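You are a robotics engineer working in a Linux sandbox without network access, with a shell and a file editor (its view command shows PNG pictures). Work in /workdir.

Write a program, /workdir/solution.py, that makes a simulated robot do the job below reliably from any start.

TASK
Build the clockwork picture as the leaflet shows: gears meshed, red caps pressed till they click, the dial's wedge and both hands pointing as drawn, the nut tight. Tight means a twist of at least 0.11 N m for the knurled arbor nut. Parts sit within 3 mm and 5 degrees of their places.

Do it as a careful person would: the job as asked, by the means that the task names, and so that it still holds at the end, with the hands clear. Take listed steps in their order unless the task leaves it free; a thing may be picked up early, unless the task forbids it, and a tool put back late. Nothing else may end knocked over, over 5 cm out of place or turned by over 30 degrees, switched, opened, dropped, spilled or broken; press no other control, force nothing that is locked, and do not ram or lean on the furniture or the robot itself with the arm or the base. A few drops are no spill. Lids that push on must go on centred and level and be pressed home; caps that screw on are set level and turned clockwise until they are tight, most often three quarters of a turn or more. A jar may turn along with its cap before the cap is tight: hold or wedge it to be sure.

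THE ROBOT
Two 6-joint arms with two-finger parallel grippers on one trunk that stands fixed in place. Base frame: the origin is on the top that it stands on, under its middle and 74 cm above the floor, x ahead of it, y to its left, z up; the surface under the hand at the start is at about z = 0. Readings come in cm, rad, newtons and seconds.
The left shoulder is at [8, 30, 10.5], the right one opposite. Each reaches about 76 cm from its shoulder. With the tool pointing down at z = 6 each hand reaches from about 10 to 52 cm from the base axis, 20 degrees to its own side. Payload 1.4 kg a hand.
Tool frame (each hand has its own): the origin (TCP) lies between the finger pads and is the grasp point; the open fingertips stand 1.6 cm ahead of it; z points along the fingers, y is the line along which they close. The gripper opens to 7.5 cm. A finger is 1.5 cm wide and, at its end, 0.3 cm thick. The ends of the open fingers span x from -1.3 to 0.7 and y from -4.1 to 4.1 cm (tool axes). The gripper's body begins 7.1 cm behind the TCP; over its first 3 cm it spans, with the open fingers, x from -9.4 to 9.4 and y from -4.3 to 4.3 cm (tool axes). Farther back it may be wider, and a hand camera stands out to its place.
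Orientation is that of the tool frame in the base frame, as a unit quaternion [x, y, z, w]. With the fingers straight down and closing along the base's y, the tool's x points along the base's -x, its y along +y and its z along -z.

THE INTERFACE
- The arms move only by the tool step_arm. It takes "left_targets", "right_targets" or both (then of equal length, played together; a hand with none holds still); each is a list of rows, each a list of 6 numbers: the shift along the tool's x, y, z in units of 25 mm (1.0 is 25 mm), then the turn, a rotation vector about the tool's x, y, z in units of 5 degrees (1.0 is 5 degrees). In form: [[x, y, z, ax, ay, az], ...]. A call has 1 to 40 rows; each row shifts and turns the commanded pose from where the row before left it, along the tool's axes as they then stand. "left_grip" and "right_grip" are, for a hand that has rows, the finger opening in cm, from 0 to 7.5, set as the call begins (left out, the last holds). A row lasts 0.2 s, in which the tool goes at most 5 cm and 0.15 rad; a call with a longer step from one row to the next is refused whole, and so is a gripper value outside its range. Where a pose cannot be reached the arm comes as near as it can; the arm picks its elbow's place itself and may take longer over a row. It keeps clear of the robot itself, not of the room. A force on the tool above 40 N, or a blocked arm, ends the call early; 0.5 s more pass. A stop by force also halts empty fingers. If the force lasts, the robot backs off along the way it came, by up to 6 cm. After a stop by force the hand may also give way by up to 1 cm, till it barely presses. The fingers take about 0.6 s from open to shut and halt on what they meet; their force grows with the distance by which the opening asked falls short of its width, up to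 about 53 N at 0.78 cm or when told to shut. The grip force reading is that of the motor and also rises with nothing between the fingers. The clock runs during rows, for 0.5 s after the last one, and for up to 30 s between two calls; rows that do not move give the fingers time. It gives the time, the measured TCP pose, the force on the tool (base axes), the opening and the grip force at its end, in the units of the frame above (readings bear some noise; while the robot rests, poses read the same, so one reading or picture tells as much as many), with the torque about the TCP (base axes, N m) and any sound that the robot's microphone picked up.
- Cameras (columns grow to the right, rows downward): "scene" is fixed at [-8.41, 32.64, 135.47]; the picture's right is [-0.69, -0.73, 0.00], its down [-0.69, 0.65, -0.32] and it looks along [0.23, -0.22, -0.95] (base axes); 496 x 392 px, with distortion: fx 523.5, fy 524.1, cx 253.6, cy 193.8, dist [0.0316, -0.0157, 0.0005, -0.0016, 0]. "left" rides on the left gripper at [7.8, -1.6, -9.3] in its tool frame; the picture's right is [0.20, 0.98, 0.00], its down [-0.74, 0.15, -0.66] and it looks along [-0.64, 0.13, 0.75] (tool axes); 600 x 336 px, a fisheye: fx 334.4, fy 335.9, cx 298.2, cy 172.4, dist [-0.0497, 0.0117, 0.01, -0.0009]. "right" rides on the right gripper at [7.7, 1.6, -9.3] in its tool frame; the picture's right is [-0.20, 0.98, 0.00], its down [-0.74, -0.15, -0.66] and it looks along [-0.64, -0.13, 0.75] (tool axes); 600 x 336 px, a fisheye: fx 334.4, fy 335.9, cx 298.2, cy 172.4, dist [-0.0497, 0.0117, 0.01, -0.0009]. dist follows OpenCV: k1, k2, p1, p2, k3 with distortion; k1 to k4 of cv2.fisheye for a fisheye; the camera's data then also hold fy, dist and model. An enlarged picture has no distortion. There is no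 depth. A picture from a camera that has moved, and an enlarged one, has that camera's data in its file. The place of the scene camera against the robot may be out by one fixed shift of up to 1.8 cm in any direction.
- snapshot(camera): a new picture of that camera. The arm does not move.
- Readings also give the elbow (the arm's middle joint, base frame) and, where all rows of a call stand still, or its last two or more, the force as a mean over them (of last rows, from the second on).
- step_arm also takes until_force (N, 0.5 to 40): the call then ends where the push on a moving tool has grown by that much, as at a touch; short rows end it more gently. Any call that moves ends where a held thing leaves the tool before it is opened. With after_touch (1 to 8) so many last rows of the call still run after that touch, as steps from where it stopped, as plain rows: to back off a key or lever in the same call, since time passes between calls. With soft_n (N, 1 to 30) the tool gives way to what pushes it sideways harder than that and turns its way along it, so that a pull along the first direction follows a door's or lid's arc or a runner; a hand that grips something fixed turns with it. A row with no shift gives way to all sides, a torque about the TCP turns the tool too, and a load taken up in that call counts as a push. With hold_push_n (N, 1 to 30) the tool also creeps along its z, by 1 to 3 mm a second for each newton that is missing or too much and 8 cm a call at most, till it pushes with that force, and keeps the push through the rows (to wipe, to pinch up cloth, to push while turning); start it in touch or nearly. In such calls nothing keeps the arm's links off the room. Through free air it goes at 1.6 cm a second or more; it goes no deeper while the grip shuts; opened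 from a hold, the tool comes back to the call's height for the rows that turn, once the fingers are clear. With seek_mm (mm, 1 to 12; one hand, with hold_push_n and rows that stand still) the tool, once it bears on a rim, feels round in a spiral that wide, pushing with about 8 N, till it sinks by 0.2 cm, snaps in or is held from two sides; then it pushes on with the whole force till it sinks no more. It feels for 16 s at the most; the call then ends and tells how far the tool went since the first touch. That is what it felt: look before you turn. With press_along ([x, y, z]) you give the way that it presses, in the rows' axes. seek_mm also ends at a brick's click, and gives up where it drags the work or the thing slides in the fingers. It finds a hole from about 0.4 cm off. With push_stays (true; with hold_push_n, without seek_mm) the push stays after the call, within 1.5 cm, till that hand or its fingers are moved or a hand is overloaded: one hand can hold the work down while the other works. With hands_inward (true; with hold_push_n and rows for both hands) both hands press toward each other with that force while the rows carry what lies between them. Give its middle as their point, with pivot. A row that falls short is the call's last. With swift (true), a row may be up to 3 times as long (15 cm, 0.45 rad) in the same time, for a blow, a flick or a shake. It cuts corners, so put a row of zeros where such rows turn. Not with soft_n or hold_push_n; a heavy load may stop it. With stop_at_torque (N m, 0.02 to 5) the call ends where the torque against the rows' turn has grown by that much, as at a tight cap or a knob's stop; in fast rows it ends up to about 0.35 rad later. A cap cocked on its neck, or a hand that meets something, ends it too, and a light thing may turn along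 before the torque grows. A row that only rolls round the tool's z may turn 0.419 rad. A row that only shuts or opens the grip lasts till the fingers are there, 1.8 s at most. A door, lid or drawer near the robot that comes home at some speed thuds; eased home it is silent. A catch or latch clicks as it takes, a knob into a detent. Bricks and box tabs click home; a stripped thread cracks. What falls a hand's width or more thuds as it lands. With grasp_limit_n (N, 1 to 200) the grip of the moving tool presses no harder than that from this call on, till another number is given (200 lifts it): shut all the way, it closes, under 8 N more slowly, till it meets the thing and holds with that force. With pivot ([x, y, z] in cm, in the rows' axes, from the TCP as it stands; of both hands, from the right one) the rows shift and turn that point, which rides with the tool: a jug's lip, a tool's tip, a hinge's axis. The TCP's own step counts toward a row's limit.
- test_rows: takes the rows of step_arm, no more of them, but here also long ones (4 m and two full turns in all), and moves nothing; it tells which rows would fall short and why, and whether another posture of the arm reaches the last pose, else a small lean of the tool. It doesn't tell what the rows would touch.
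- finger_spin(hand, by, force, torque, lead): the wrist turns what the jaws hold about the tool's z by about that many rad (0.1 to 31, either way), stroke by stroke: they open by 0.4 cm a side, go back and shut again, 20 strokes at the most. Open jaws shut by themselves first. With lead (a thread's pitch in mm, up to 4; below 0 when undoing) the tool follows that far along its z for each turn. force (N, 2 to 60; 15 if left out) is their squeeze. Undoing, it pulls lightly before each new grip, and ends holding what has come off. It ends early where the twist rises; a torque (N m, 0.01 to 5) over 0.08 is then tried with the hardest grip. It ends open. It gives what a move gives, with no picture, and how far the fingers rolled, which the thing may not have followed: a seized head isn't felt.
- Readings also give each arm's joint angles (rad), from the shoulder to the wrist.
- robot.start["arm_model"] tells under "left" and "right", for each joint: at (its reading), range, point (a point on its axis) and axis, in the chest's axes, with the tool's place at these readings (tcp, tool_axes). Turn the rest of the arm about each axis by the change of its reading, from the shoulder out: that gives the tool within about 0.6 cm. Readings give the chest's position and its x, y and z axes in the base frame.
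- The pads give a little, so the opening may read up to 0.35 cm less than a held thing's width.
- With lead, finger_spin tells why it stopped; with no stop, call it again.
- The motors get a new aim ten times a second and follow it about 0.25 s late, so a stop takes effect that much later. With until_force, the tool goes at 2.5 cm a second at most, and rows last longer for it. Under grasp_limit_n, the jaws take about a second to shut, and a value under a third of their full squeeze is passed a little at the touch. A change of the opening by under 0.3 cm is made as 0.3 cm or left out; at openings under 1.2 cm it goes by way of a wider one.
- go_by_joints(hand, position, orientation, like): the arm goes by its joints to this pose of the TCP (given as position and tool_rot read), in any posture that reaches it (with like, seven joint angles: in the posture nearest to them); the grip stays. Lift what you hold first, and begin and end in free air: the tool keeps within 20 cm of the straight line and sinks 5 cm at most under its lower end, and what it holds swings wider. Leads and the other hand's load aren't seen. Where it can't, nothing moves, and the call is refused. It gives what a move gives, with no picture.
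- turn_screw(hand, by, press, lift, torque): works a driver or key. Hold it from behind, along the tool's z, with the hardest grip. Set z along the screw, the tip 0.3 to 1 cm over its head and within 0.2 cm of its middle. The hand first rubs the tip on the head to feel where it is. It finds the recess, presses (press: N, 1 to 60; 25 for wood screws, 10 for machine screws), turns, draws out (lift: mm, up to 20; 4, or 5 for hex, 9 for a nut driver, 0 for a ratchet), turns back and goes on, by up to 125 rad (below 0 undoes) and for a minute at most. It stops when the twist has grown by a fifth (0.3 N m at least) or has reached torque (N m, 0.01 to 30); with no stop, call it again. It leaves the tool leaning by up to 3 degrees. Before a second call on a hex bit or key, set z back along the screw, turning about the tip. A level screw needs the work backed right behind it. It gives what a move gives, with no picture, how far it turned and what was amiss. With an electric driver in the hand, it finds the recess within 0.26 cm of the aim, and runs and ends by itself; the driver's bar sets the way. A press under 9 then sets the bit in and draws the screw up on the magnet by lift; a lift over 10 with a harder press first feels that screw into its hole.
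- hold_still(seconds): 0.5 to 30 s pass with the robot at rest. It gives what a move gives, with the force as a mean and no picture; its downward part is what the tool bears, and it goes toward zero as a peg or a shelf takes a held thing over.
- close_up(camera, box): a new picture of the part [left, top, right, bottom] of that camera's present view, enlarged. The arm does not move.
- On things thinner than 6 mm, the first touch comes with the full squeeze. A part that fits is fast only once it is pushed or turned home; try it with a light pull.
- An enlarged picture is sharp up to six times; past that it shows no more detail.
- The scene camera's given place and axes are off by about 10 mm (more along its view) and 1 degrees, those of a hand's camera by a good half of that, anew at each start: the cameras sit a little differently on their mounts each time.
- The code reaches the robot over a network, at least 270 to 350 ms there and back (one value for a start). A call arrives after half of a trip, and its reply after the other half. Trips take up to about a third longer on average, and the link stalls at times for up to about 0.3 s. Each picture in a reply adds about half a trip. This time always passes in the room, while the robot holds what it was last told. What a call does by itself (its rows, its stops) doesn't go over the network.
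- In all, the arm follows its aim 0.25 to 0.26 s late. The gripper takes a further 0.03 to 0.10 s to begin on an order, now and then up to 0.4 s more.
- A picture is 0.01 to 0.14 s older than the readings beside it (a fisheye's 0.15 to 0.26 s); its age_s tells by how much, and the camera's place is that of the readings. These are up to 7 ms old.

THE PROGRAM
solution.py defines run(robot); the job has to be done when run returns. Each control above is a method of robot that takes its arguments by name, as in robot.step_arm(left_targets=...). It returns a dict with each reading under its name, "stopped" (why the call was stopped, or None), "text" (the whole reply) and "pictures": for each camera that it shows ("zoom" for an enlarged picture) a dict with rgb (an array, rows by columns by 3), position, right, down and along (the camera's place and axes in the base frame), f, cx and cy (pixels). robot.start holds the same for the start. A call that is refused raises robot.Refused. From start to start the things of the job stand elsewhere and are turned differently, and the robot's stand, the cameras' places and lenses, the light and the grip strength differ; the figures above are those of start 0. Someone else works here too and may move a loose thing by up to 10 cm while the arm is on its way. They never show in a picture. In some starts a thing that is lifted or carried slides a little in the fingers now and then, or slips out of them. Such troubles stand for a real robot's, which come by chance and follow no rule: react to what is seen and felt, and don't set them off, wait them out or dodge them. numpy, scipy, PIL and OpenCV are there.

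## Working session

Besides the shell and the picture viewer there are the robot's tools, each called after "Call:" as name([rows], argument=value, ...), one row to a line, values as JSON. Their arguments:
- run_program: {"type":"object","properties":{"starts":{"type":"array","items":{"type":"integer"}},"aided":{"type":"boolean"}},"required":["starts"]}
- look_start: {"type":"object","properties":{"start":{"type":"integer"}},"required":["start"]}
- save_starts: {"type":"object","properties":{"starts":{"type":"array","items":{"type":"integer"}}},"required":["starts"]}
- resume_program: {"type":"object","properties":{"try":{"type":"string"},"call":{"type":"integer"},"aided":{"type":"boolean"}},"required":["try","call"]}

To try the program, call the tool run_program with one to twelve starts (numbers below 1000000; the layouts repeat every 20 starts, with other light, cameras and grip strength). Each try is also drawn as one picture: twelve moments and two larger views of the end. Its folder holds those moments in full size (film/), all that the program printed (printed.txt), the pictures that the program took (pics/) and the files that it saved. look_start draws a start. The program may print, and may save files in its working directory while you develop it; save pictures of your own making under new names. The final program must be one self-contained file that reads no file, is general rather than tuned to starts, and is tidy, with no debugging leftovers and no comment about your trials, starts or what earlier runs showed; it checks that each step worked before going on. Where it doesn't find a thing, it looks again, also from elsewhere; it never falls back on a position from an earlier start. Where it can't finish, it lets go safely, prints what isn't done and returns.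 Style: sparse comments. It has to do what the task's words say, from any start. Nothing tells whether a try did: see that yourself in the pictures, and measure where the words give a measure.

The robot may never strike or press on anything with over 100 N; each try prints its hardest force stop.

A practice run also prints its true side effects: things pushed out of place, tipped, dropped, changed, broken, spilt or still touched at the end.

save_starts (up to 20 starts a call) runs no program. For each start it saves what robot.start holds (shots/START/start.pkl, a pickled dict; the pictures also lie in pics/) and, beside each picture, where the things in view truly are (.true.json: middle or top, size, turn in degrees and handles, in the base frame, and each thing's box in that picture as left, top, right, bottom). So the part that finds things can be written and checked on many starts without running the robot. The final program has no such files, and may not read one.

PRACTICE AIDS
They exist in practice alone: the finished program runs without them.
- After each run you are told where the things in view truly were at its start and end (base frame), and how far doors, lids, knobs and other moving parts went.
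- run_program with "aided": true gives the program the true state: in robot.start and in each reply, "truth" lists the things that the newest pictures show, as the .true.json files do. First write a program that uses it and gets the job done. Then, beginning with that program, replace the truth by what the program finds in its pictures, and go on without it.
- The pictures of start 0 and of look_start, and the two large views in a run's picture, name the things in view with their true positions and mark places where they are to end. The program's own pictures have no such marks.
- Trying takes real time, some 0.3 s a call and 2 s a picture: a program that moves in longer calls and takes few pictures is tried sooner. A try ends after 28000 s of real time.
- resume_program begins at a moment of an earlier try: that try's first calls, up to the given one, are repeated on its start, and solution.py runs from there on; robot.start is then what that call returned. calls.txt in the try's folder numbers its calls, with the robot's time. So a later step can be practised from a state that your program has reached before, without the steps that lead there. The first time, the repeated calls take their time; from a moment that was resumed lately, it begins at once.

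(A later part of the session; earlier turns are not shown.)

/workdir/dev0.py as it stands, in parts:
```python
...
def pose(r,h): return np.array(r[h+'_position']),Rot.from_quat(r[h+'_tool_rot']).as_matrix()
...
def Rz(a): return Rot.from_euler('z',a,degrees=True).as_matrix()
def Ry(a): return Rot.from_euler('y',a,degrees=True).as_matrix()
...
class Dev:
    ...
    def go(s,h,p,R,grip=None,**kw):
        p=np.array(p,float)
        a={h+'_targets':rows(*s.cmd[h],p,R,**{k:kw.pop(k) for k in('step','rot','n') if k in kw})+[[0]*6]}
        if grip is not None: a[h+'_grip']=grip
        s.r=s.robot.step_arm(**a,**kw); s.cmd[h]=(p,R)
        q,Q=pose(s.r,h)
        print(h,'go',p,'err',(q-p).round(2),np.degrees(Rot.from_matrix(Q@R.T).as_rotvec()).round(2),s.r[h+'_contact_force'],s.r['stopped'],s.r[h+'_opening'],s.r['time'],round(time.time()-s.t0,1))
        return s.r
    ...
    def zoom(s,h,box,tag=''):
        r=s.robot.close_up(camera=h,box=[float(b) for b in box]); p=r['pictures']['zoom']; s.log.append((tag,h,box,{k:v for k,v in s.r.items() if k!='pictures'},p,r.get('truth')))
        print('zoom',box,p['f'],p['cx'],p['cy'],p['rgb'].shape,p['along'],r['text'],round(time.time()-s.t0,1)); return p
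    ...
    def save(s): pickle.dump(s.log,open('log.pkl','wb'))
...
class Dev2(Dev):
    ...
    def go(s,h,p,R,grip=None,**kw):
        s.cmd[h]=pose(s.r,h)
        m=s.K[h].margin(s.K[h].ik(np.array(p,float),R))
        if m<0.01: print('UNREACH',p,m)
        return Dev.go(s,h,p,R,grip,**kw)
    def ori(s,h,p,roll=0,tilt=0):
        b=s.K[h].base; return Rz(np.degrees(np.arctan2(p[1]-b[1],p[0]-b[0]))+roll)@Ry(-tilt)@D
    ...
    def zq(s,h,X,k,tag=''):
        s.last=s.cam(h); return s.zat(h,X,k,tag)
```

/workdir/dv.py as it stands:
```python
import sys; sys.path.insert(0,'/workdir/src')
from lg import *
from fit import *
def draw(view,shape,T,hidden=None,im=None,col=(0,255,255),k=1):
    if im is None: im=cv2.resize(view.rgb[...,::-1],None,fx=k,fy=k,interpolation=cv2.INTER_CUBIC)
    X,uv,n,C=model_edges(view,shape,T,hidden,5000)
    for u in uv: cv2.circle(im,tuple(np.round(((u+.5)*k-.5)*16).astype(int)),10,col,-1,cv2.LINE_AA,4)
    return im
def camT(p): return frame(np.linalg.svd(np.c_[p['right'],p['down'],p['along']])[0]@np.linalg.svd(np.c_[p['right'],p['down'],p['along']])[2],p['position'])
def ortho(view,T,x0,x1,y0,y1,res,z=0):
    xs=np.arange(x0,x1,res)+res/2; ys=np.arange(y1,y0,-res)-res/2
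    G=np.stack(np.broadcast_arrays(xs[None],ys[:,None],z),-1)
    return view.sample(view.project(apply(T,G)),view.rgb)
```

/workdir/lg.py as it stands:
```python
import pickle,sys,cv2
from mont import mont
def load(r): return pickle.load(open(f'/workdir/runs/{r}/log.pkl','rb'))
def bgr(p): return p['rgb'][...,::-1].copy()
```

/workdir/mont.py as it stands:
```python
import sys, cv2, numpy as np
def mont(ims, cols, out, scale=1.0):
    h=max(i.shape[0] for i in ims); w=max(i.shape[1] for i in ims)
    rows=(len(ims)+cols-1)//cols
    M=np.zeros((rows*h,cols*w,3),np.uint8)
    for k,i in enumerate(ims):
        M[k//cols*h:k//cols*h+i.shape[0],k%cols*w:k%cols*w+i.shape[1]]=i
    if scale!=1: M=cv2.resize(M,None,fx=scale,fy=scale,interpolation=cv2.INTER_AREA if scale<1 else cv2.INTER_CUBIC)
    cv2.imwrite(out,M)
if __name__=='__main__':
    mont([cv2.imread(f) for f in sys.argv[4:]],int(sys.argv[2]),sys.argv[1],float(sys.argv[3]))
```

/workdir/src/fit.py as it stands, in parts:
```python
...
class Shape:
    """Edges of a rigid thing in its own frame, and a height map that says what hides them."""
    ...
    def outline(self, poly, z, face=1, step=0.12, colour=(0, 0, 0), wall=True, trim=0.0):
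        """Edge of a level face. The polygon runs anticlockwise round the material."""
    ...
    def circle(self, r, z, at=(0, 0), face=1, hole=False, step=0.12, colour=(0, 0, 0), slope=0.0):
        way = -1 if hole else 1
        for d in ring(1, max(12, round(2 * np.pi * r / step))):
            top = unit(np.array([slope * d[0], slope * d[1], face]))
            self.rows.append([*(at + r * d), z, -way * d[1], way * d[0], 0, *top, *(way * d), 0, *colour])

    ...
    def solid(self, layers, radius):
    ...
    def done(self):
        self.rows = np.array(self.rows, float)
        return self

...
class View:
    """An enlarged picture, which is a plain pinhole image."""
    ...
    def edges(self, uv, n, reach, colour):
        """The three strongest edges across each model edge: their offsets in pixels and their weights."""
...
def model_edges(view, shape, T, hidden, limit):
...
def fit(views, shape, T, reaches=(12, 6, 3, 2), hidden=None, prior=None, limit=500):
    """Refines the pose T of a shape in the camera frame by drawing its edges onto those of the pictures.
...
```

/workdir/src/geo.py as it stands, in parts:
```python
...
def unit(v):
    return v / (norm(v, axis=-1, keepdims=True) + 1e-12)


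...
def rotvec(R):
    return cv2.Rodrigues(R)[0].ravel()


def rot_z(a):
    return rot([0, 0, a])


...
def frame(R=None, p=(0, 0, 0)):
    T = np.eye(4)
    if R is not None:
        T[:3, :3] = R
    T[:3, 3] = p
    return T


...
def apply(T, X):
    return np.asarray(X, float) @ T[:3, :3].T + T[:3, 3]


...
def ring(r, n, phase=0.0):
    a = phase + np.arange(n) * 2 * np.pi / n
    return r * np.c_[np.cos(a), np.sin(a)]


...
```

View /workdir/v/a.png

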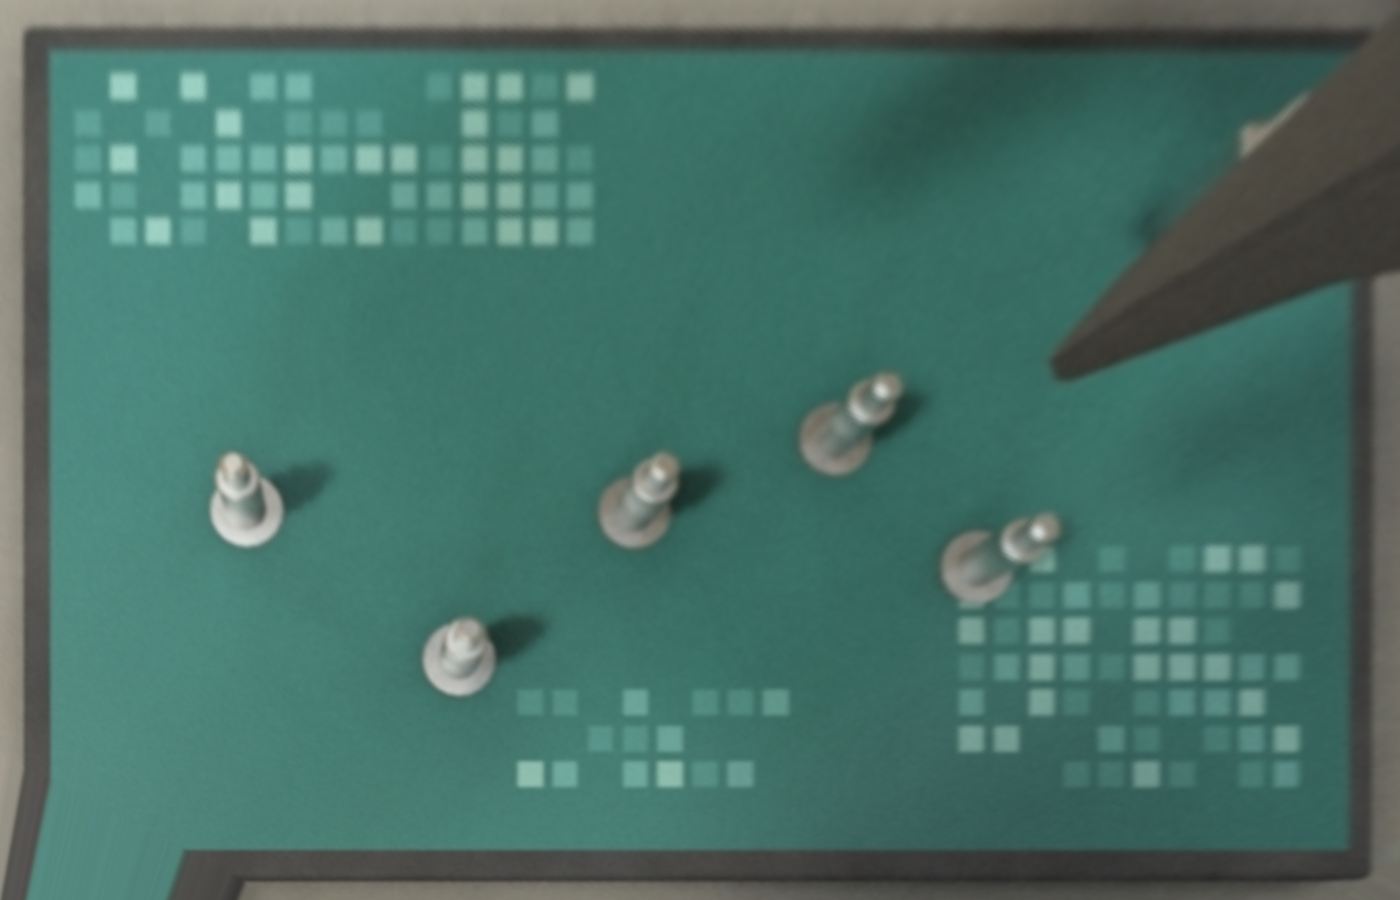

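```bash
cd /workdir; cat > calib.py <<'E'
from dv import *
def bundle(build,par,free,groups,iters=(4,3,2,2,2),extra=None,verbose=True,hidden=None):
    """groups: list of [views,T]; extra: names 'du','dv','df' for camera conventions"""
    par=dict(par); ex=dict(du=0.,dv=0.,df=0.)
    en=list(extra or [])
    for reach in iters:
        S=build(par); dS=[]
        for k in free:
            q=dict(par); q[k]+=1e-5; S2=build(q)
            if S2.rows.shape!=S.rows.shape:
                q[k]-=2e-5; S2=build(q); dS.append(-(S2.rows[:,:3]-S.rows[:,:3])/1e-5)
            else: dS.append((S2.rows[:,:3]-S.rows[:,:3])/1e-5)
        dS=np.array(dS)
        idx={tuple(r):i for i,r in enumerate(S.rows[:,:3].round(7))}
        nF=len(free)+len(en); N=nF+6*len(groups); Js=[];ms=[];ws=[]
        for gi,g in enumerate(groups):
            T=g[1]
            for v in g[0]:
                if not hasattr(v,'c0'): v.c0,v.f0=v.c.copy(),v.f
                v.c=v.c0+[ex['du'],ex['dv']]; v.f=v.f0*(1+ex['df'])
                X,uv,n,C=model_edges(v,S,T,g[2] if len(g)>2 else None,100000)
                ii=np.array([idx.get(tuple(x),-1) for x in X.round(7)]); k=ii>=0
                X,uv,n,C,ii=X[k],uv[k],n[k],C[k],ii[k]
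                if len(X)<3: continue
                off,w=v.edges(uv,n,max(reach,3),C)
                P=apply(T,X); xy=P[:,:2]/P[:,2:]
                grad=np.c_[n,-(xy*n).sum(1)]*(v.f/P[:,2])[:,None]
                J=np.zeros((len(X),N)); J[:,nF+6*gi:nF+6*gi+6]=np.c_[grad,np.cross(P-T[:3,3],grad)]
                if len(free): J[:,:len(free)]=np.einsum('nj,knj->nk',grad@T[:3,:3],dS[:,ii])
                for j,e in enumerate(en): J[:,len(free)+j]={'du':n[:,0],'dv':n[:,1],'df':v.f*(xy*n).sum(1)}[e]
                Js.append(J);ms.append(off);ws.append(w)
        J=np.vstack(Js);off=np.vstack(ms);W=np.vstack(ws); d=np.zeros(N); rows=np.arange(len(J))
        for sig in reach*np.array([.7,.5,.4,.3,.3]):
            miss=off-(J@d)[:,None]; pull=W/(1+(miss/sig)**2)**2; pk=pull.argmax(1); w=pull[rows,pk]; r=off[rows,pk]
            H=J.T@(J*w[:,None])+np.eye(N)*1.0; d=np.linalg.solve(H,J.T@(w*r))
        for j,k in enumerate(free): par[k]+=d[j]
        for j,k in enumerate(en): ex[k]+=d[len(free)+j]
        for gi,g in enumerate(groups):
            e=d[nF+6*gi:nF+6*gi+6]; g[1]=frame(rot(e[3:])@g[1][:3,:3],g[1][:3,3]+e[:3])
    rms=np.sqrt((w*miss[rows,pk]**2).sum()/w.sum()); sd=np.sqrt(np.diag(np.linalg.inv(H)))*max(rms,.2)*2
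    if verbose:
        print('rms %.3f inl %.2f'%(rms,(w>.3).mean()),' '.join(f'{k}={par[k]:.4f}({sd[j]*1e3:.0f})' for j,k in enumerate(free)),{k:round(ex[k],4) for k in en})
    return par
E
cat > m_slate.py <<'E'
from calib import *
L=load('007_start8'); Ts=pickle.load(open('Ts.pkl','rb'))
GREEN=unit(np.array([-1.,1,0])); LIGHT=unit(np.ones(3))
MOS={'A':[".x.x.xx...xxxxx","x.x.x.xxx..xxx.","xx.xxxxxxxxxxxx","xx.xxxx..xxxxxx",".xxx.xxxxxxxxxx"],
'B':["xx.x.xxx","..xxx...","xx.xxxx."],
'C':["..x.x.xxxx",".xxxxxxxxx","xxxx.xxx..","xxxxxxxxxx","x.xx.xxxx.","xx..xx.xxx","...xxxx.xx"]}
def build(p):
    S=Shape(); S.outline(box(p['W'],p['H']),0,step=.2,colour=GREEN,wall=False,trim=.1)
    for k,rows in MOS.items():
        for j,r in enumerate(rows):
            for i,c in enumerate(r):
                if c=='x': S.outline(box(p['sx'],p['sy'],(p[k+'x']+i*p['px'],p[k+'y']-j*p['py'])),p['mz'],step=.5,colour=LIGHT,wall=False)
    lay=[]
    for i in range(5):
        at=np.array([p[f'x{i}'],p[f'y{i}']])
        S.circle(p['fr'],p['fz'],at,step=.12); S.circle(p['sr'],p['sz'],at); S.circle(p['pr'],p['pz'],at); S.circle(p['tr'],p['tz'],at)
        lay+=[(ring(.4,20)+at,1.6),(ring(.25,20)+at,2.4)]
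    at=np.array([p['x5'],p['y5']])
    S.outline(box(p['aw'],p['aw'],at),p['az'],trim=.1); S.circle(p['br'],p['bz'],at)
    lay+=[(box(.8,.8,at),2.65),(ring(.25,20)+at,3.9)]
    S.solid(lay,14)
    return S.done()
def px(u,v): return u*.02-14,9-v*.02
p=dict(W=26,H=16,sx=.53,sy=.54,px=.703,py=.72,mz=0,fr=.7,fz=.1,sr=.4,sz=1.7,pr=.25,pz=2.4,tr=.15,tz=2.5,aw=.8,az=2.7,br=.25,bz=3.95)
for k,uv in dict(A=(88,87),B=(530,702),C=(971,558)).items(): p[k+'x'],p[k+'y']=px(*uv)
for i,uv in enumerate([(247,511),(459,659),(634,513),(835,440),(976,568)]): p[f'x{i}'],p[f'y{i}']=px(*uv)
p['x5'],p['y5']=9.3,4.9
G=[]
for i,T in Ts.items():
    vs=[View(L[j][4]) for j in range(i,min(i+3,len(L))) if j==i or (L[j][4]['f']>200 and L[j-1][4]['f']<L[j][4]['f'] and (j==i+1 or L[j-1][4]['f']>200))]
    if i==22: T=Ts[25]@inv(inv(camT(L[25][4]))@camT(L[22][4]))@np.eye(4) if 0 else inv(camT(L[22][4]))@camT(L[25][4])@Ts[25]
    S=build(p); F=fit(vs[:2],S,T,(12,6,3,2),limit=2000); print(i,len(vs),round(F.score,2)); G.append([vs,F.T])
free=['W','H','sx','sy','py','Ax','Ay','Bx','By','Cx','Cy','fr','fz']+[f'{a}{i}' for a in 'xy' for i in range(5)]
p['px']=.7
p=bundle(build,p,free,G,(5,4,3,2,2))
pickle.dump((p,[g[1] for g in G]),open('slate.pkl','wb'))
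S=build(p)
mont([draw(G[k][0][2],S,G[k][1]) for k in (0,1,4,5,7)],3,'v/a.png')
E
python3 m_slate.py
```

```text
10 3 0.71
13 3 0.65
16 3 0.68
19 3 0.69
22 3 0.67
25 3 0.7
28 2 0.74
30 3 0.64
33 2 0.57
rms 0.203 inl 0.71 W=25.9502(4) H=15.9031(3) sx=0.4926(1) sy=0.5056(1) py=0.7167(0) Ax=-12.2163(2) Ay=7.2334(2) Bx=-3.3985(2) By=-5.0066(1) Cx=5.4203(2) Cy=-2.1446(1) fr=0.7058(0) fz=0.0833(1) x0=-9.0485(2) x1=-4.8245(2) x2=-1.3341(1) x3=2.6581(1) x4=5.4823(1) y0=-1.2076(1) y1=-4.1699(1) y2=-1.2420(1) y3=0.2091(1) y4=-2.3323(1) {}
```

View /workdir/v/a.png

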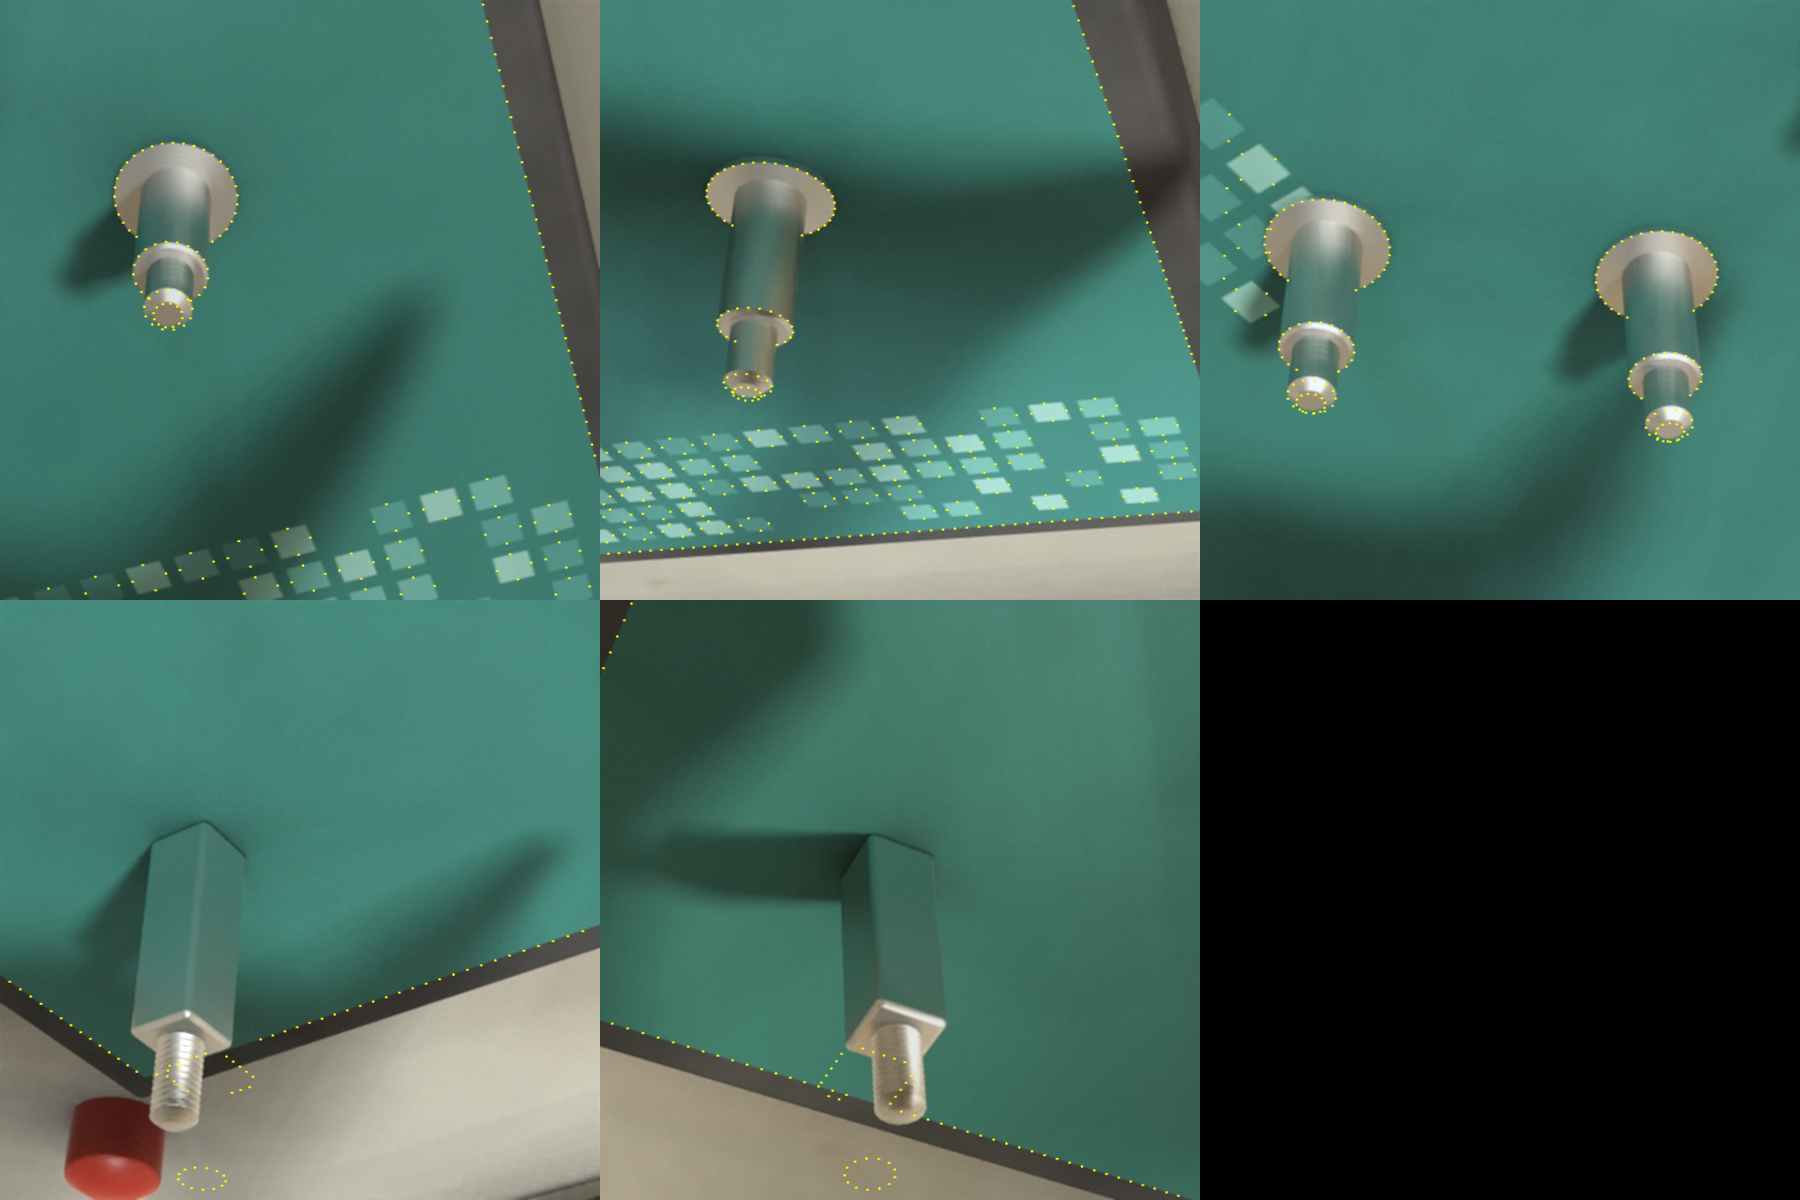

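```bash
cd /workdir; cat >> m_slate.py <<'E'
def tri(obs):
    A=np.zeros((3,3));b=np.zeros(3)
    for v,T,uv in obs:
        Ti=inv(T); d=unit(Ti[:3,:3]@v.ray(np.array(uv,float))); M=np.eye(3)-np.outer(d,d); A+=M; b+=M@Ti[:3,3]
    return np.linalg.solve(A,b)
a=tri([(G[5][0][2],G[5][1],(175,517)),(G[7][0][2],G[7][1],(299,507))]); b=tri([(G[5][0][2],G[5][1],(182,431)),(G[7][0][2],G[7][1],(296,427))]); print(a,b)
p.update(x5=b[0],y5=b[1],az=b[2],bz=a[2],br=.24)
sc=1.0062
for k in p:
    p[k]/=sc
for g in G: g[1][:3,3]/=sc
p['pz']=2.35;p['tz']=2.45
free+=['x5','y5','az','aw','sr','sz','pr','pz','tr','tz','br','bz','mz','px']; free.remove('W'); p['W']=25.8
p=bundle(build,p,free,G,(5,4,3,2,2),extra=['du','dv','df'])
for g in G:
    for v in g[0]: v.c,v.f=v.c0,v.f0
p=bundle(build,p,free,G,(3,2,2))
pickle.dump((p,[g[1] for g in G]),open('slate.pkl','wb'))
S=build(p)
mont([draw(G[k][0][2],S,G[k][1]) for k in (1,5,7)],3,'v/a.png')
for i,g in zip(Ts,G):
    E=frame(rot_z(-np.pi/2),[34.5,5,1.5])@inv(g[1]); N=camT(L[i][4])
    print(i,(E[:3,3]-N[:3,3]).round(2),np.degrees(rotvec(E[:3,:3]@N[:3,:3].T)).round(2),L[i][3][L[i][1]+'_joint angles'])
E
python3 m_slate.py | tail -12
```

```text
[9.24731439 4.33151693 3.51019819] [9.24493931 4.30797145 2.46076137]
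rms 0.183 inl 0.76 H=15.8077(2) sx=0.4891(1) sy=0.5030(1) py=0.7128(0) Ax=-12.1510(1) Ay=7.1949(2) Bx=-3.3806(2) By=-4.9749(1) Cx=5.3874(1) Cy=-2.1302(1) fr=0.7018(0) fz=0.0772(1) x0=-8.9961(1) x1=-4.7958(1) x2=-1.3248(1) x3=2.6459(1) x4=5.4537(1) y0=-1.1960(1) y1=-4.1413(1) y2=-1.2298(1) y3=0.2150(1) y4=-2.3134(1) x5=9.1962(2) y5=4.2978(3) az=2.5070(5) aw=0.7711(7) sr=0.4002(0) sz=1.6897(2) pr=0.2493(0) pz=2.3301(1) tr=0.1502(1) tz=2.4412(1) br=0.2522(2) bz=3.5017(3) mz=-0.0026(1) px=0.6967(0) {'du': np.float64(0.1754), 'dv': np.float64(0.2055), 'df': np.float64(-0.0001)}
rms 0.194 inl 0.75 H=15.8040(2) sx=0.4887(1) sy=0.5028(1) py=0.7126(0) Ax=-12.1498(1) Ay=7.1921(2) Bx=-3.3821(2) By=-4.9745(1) Cx=5.3872(1) Cy=-2.1286(1) fr=0.7018(0) fz=0.0734(1) x0=-8.9962(1) x1=-4.7977(1) x2=-1.3258(1) x3=2.6436(1) x4=5.4524(1) y0=-1.1960(2) y1=-4.1410(1) y2=-1.2296(1) y3=0.2141(1) y4=-2.3133(1) x5=9.1963(2) y5=4.3003(3) az=2.4993(5) aw=0.7665(8) sr=0.4005(0) sz=1.6853(1) pr=0.2494(0) pz=2.3259(1) tr=0.1505(1) tz=2.4368(1) br=0.2515(2) bz=3.4949(3) mz=-0.0037(1) px=0.6965(0) {}
10 [-0.2  -0.01  0.47] [2.49 0.09 0.9 ] [0.503, 0.295, 0.0, 1.66, 1.194, 1.573, 0.0]
13 [-0.41  0.33  0.1 ] [1.96 0.58 1.47] [0.499, -0.162, 0.0, 2.231, 0.644, 1.571, -0.009]
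16 [0.2  0.45 0.75] [ 2.99 -0.48  1.23] [0.723, 0.239, 0.0, 1.733, 1.157, 1.567, -0.983]
19 [-0.16 -0.21 -0.25] [ 2.71 -0.54  0.9 ] [0.641, 0.408, 0.0, 1.51, 1.227, 1.571, 0.991]
22 [-0.14  0.4   0.15] [ 2.93 -0.51  1.44] [0.84, 0.403, 0.0, 1.52, 1.04, 1.58, 0.014]
25 [-0.37  0.39 -0.01] [ 2.75 -0.21  1.32] [0.798, 0.501, 0.0, 1.408, 0.883, 1.569, 0.002]
28 [-0.26  0.03  0.31] [ 2.79 -0.2   1.03] [0.695, 0.421, 0.0, 1.194, 1.436, 1.571, -0.002]
30 [-0.3   0.06 -0.24] [-1.26  1.5  -0.24] [0.665, 0.489, 0.0, 1.391, 1.086, 1.573, 0.0]
33 [-0.06 -0.74 -0.27] [-2.23  0.49 -0.5 ] [0.895, 0.559, 0.0, 1.288, 1.293, 1.574, -1.169]
```

View /workdir/v/a.png

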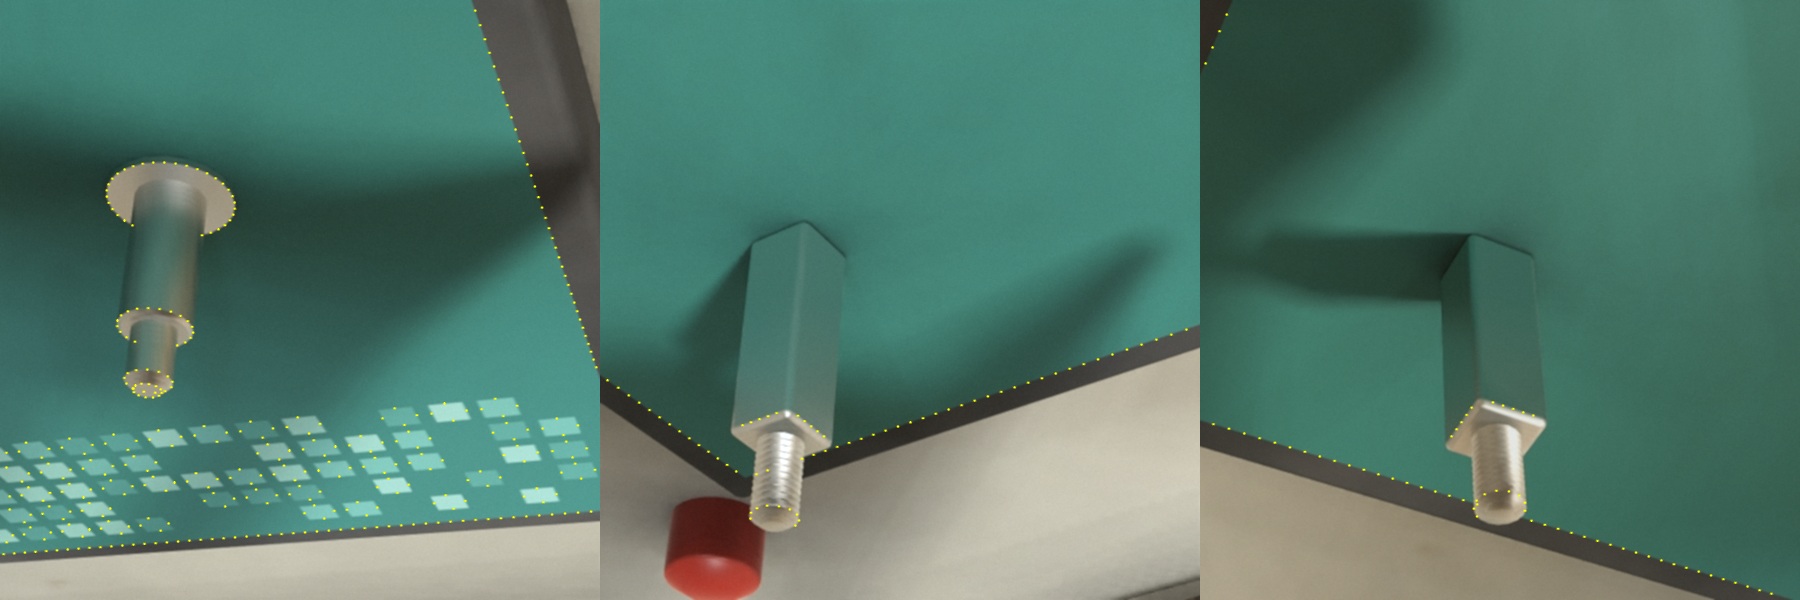

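```bash
cd /workdir; cat > solution.py <<'E'
import sys; sys.path.insert(0,'/workdir')
from dev0 import *
def run(robot):
    sys.stdout=open('log.txt','w',buffering=1)
    d=Dev2(robot)
    def pol(h,r,az,z):
        b=d.K[h].base; return np.array([b[0]+r*np.cos(np.radians(az)),b[1]+r*np.sin(np.radians(az)),z])
    # fingers by their own cameras
    for h,sg in(('left',1),('right',-1)):
        p=pol(h,30,0,14); d.go(h,p,D)
        for g in (7.5,4,1.6,0):
            d.go(h,p,D,grip=g); d.r=robot.step_arm(**{h+'_targets':[[0]*6]*3}); print(d.r[h+'_opening'],d.r[h+'_finger_force'])
            d.zoom(h,[150,100,450,230],f'fing{g}')
            if g<2: d.zoom(h,[245,110,355,170],f'fing{g}')
        d.go(h,p,D,grip=2)
    # reach
    for roll,tilt in ((0,0),(0,15),(0,35),(45,0),(90,0),(-90,0),(112,0),(90,35),(90,-35),(0,-35)):
        for z in (2.5,8,16):
            p0=pol('left',30,20,z); R=d.ori('left',p0,roll,tilt)
            rw=rows(*pose(d.r,'left'),p0,R,n=6)
            rw+=rows(p0,R,pol('left',8,20,z),R,n=22)
            r=robot.test_rows(left_targets=rw); print('TEST',roll,tilt,z,[k for k in r],r['text'][:400].replace('\n',' | '))
    # side views of the left gripper
    d.go('left',[30,8,14],Rz(-90)@D,grip=2)
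    d.go('right',[30,-12,12],Rz(90)@Ry(-30)@D,grip=7.5)
    d.zoom('right',[0,0,600,336],'side'); d.zoom('right',[150,100,450,330],'side')
    d.go('left',[30,8,14],Rz(-10)@D,grip=2)
    d.zoom('right',[0,0,600,336],'side'); d.zoom('right',[150,100,450,330],'side'); d.zq('right',[30,8,14],4,'side')
    d.go('right',[35,-30,14],D)
    d.go('left',[35,30,14],D,grip=7.5)
    for az in (-50,-15,20,55):
        p=pol('left',24,az,17); d.go('left',p,d.ori('left',p)); d.zoom('left',[75,0,525,168],'survey')
    d.save()
E
```

```text
(no output)
```

Call:
run_program(starts=[31], aided=true)

```text
start 31: the program ran to its end; ended at 75 s after 80 calls; force stops 0; side effects: none; picture: runs/008_start31/film.png
truly, at the start (base frame, cm): painted slate with axles middle [34.5, 5.0, 2.6], turned -90.0 degrees; brass gear wheel middle [43.2, 43.9, 1.4], turned -63.0 degrees; silver gear wheel middle [32.3, 38.2, 1.4], turned 20.0 degrees; copper gear wheel middle [27.5, 25.6, 1.4], turned 139.0 degrees; black gear wheel middle [27.5, 48.2, 1.1], turned -138.0 degrees; blue gear wheel middle [16.6, 39.9, 0.8], turned 115.0 degrees; clock dial middle [33.7, -17.2, 1.1], turned 28.0 degrees; black hour hand middle [33.4, -25.8, 1.1], turned 143.0 degrees; blue minute hand middle [24.2, -17.2, 0.9], turned -166.0 degrees; red axle cap middle [27.1, -11.0, 0.7], turned -54.0 degrees; red axle cap middle [26.6, -27.3, 1.3], turned -73.0 degrees; red axle cap middle [25.9, -29.8, 1.3], turned -131.0 degrees; red axle cap middle [38.4, -31.2, 1.3], turned -139.0 degrees; red axle cap middle [26.3, -37.2, 1.3], turned 97.0 degrees; knurled arbor nut middle [32.8, -32.4, 1.2], turned -26.0 degrees; clock parts board middle [34.8, -26.8, 0.3], turned -86.0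 degrees
truly, at the end (base frame, cm): painted slate with axles middle [34.5, 5.0, 2.6], turned -90.0 degrees; brass gear wheel middle [43.2, 43.9, 1.4], turned -63.0 degrees; silver gear wheel middle [32.3, 38.2, 1.4], turned 20.0 degrees; copper gear wheel middle [27.5, 25.6, 1.4], turned 139.0 degrees; black gear wheel middle [27.5, 48.2, 1.1], turned -138.0 degrees; blue gear wheel middle [16.6, 39.9, 0.8], turned 115.0 degrees; clock dial middle [33.7, -17.2, 1.1], turned 28.0 degrees; black hour hand middle [33.4, -25.8, 1.1], turned 143.0 degrees; blue minute hand middle [24.2, -17.2, 0.9], turned -166.0 degrees; red axle cap middle [27.1, -11.0, 0.7], turned -54.0 degrees; red axle cap middle [26.6, -27.3, 1.3], turned -73.0 degrees; red axle cap middle [25.9, -29.8, 1.3], turned -131.0 degrees; red axle cap middle [38.4, -31.2, 1.3], turned -139.0 degrees; red axle cap middle [26.3, -37.2, 1.3], turned 97.0 degrees; knurled arbor nut middle [32.8, -32.4, 1.2], turned -26.0 degrees; clock parts board middle [34.8, -26.8, 0.3], turned -86.0 degrees
```

```bash
cd /workdir; grep -v "^zoom" runs/008_start31/log.txt | cut -c1-330 | grep -v "^left go\|^right go" | head -24;  grep "^left go\|^right go" runs/008_start31/log.txt | tail -9 | cut -c1-150; python3 - <<'E'
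from lg import *
L=load('008_start31'); print([(i,l[0],round(l[4]['f'])) for i,l in enumerate(L)])
mont([bgr(L[i][4]) for i in (0,2,3,5,12,13,14,15,16,17,18,19)],4,'v/a.png',0.8)
E
```

```text
7.5 0.1
4.0 0.1
1.61 0.1
0.0 40.4
7.5 0.0
4.0 0.1
1.61 0.3
0.0 40.0
TEST 0 0 2.5 ['stopped', 'text', 'left hand would fall short', 'truth', 'pictures'] left hand would fall short: row 21, 22, 23, 24, 25, 26, 27, 28 (row 21: the arm would meet the robot's body; short by 1.0 cm and 0.0 rad; no clear posture reaches the last pose from here; it does with the tool turned by [0.227, 0.471, 0.0] rad ab
TEST 0 0 8 ['stopped', 'text', 'left hand would fall short', 'truth', 'pictures'] left hand would fall short: row 24, 25, 26, 27, 28 (row 24: the arm would meet the robot's body; short by 0.6 cm and 0.0 rad; no clear posture reaches the last pose from here; it does with the tool turned by [0.105, 0.244, 0.0] rad about the base a
TEST 0 0 16 ['stopped', 'text', 'left hand would fall short', 'truth', 'pictures'] left hand would fall short: row 25, 26, 27, 28 (row 25: joint 4 at its end (1 is at the shoulder); short by 1.1 cm and 0.0 rad; no clear posture reaches the last pose from here; it does with the tool turned by [0.087, -0.244, 0.0] rad about the ba
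TEST 0 15 2.5 ['stopped', 'text', 'left hand would fall short', 'truth', 'pictures'] left hand would fall short: row 17, 18, 19, 20, 21, 22, 23, 24, 25, 26, 27, 28 (row 17: the arm would meet the robot's body; short by 0.6 cm and 0.0 rad; no clear posture reaches the last pose from here)
TEST 0 15 8 ['stopped', 'text', 'left hand would fall short', 'truth', 'pictures'] left hand would fall short: row 20, 21, 22, 23, 24, 25, 26, 27, 28 (row 20: the arm would meet the robot's body; short by 0.8 cm and 0.0 rad; no clear posture reaches the last pose from here; it does with the tool turned by [0.209, 0.471, 0.087] r
TEST 0 15 16 ['stopped', 'text', 'every row is in reach', 'truth', 'pictures'] every row is in reach
TEST 0 35 2.5 ['stopped', 'text', 'left hand would fall short', 'truth', 'pictures'] left hand would fall short: row 16, 17, 18, 19, 20, 21, 22, 23, 24, 25, 26, 27, 28 (row 16: the arm would meet the robot's body; short by 0.7 cm and 0.0 rad; no clear posture reaches the last pose from here)
TEST 0 35 8 ['stopped', 'text', 'left hand would fall short', 'truth', 'pictures'] left hand would fall short: row 15, 16, 17, 18, 19, 20, 21, 22, 23, 24, 25, 26, 27, 28 (row 15: the arm would meet the robot's body; short by 0.5 cm and 0.0 rad; no clear posture reaches the last pose from here; it does with the tool turned by [0.
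TEST 0 35 16 ['stopped', 'text', 'every row is in reach', 'truth', 'pictures'] every row is in reach
TEST 45 0 2.5 ['stopped', 'text', 'left hand would fall short', 'truth', 'pictures'] left hand would fall short: row 27, 28 (row 27: the arm would meet the robot's body; short by 0.7 cm and 0.0 rad; no clear posture reaches the last pose from here; it does with the tool turned by [-0.244, 0.105, 0.0] rad about the base axes)
TEST 45 0 8 ['stopped', 'text', 'left hand would fall short', 'truth', 'pictures'] left hand would fall short: row 28 (row 28: the arm would meet the robot's body; short by 1.3 cm and 0.0 rad; no clear posture reaches the last pose from here; it does with the tool turned by [-0.471, 0.227, 0.0] rad about the base axes)
TEST 45 0 16 ['stopped', 'text', 'left hand would fall short', 'truth', 'pictures'] left hand would fall short: row 23, 24, 25, 26, 27, 28 (row 23: joint 4 at its end (1 is at the shoulder); short by 0.5 cm and 0.0 rad; no clear posture reaches the last pose from here)
TEST 90 0 2.5 ['stopped', 'text', 'left hand would fall short', 'truth', 'pictures'] left hand would fall short: row 25, 26, 27, 28 (row 25: the arm would meet the robot's body; short by 0.4 cm and 0.0 rad; no clear posture reaches the last pose from here; it does with the tool turned by [-0.175, 0.489, 0.0] rad about the base a
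TEST 90 0 8 ['stopped', 'text', 'left hand would fall short', 'truth', 'pictures'] left hand would fall short: row 27, 28 (row 27: the arm would meet the robot's body; short by 0.5 cm and 0.0 rad; no clear posture reaches the last pose from here; it does with the tool turned by [-0.471, 0.227, 0.0] rad about the base axes)
TEST 90 0 16 ['stopped', 'text', 'left hand would fall short', 'truth', 'pictures'] left hand would fall short: row 21, 22, 23, 24, 25, 26, 27, 28 (row 21: joint 4 at its end (1 is at the shoulder); short by 1.0 cm and 0.0 rad; no clear posture reaches the last pose from here)
TEST -90 0 2.5 ['stopped', 'text', 'left hand would fall short', 'truth', 'pictures'] left hand would fall short: row 26, 27, 28 (row 26: the arm would meet the robot's body; short by 0.6 cm and 0.0 rad; no clear posture reaches the last pose from here; it does with the tool turned by [-0.175, 0.489, 0.0] rad about the base axes
left go [30.  8. 14.] err [-0.01 -0.07  0.17] [-0.16 -0.    0.65] [-1.8, 1.3, -0.9] None 2.0 47.2 73.9
right go [ 30. -12.  12.] err [ 0.04  0.   -0.15] [-0.59  0.2  -0.45] [1.9, -0.2, 0.3] None 7.48 51.0 79.6
left go [30.  8. 14.] err [-0.04  0.05 -0.07] [ 0.35  0.08 -1.02] [0.4, 0.3, 0.4] None 2.0 55.5 88.4
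right go [ 35. -30.  14.] err [ 0.08  0.11 -0.19] [ 0.57 -0.46  0.8 ] [-1.4, -0.2, -0.8] None 7.48 60.8 99.4
left go [35. 30. 14.] err [-0.33  0.03  0.03] [0.23 0.   0.92] [0.0, 0.6, 1.5] None 7.48 63.5 103.2
left go [21.44690263 11.59493337 17.        ] err [-0.03  0.07  0.14] [-0.61 -0.22 -0.57] [-0.6, 0.3, -0.2] None 7.48 66.2 106.5
left go [29.20221983 23.76834292 17.        ] err [-0.11  0.1  -0.07] [0.24 0.08 0.05] [-1.8, 0.5, -1.1] None 7.48 68.9 111.5
left go [28.5726229  38.18848344 17.        ] err [0.05 0.03 0.2 ] [0.34 0.06 0.28] [-0.4, -0.5, 0.2] None 7.48 71.6 116.2
left go [19.78583447 49.63964906 17.        ] err [-0.17 -0.13 -0.19] [-0.11  0.2   0.28] [-1.9, -2.0, -1.0] None 7.48 74.4 121.7
[(0, 'fing7.5', 604), (1, 'fing4', 604), (2, 'fing1.6', 604), (3, 'fing1.6', 1781), (4, 'fing0', 604), (5, 'fing0', 1781), (6, 'fing7.5', 604), (7, 'fing4', 604), (8, 'fing1.6', 604), (9, 'fing1.6', 1781), (10, 'fing0', 604), (11, 'fing0', 1781), (12, 'side', 192), (13, 'side', 558), (14, 'side', 192), (15, 'side', 558), (16, 'side', 1206), (17, 'survey', 319), (18, 'survey', 319), (19, 'survey', 319), (20, 'survey', 319)]
```

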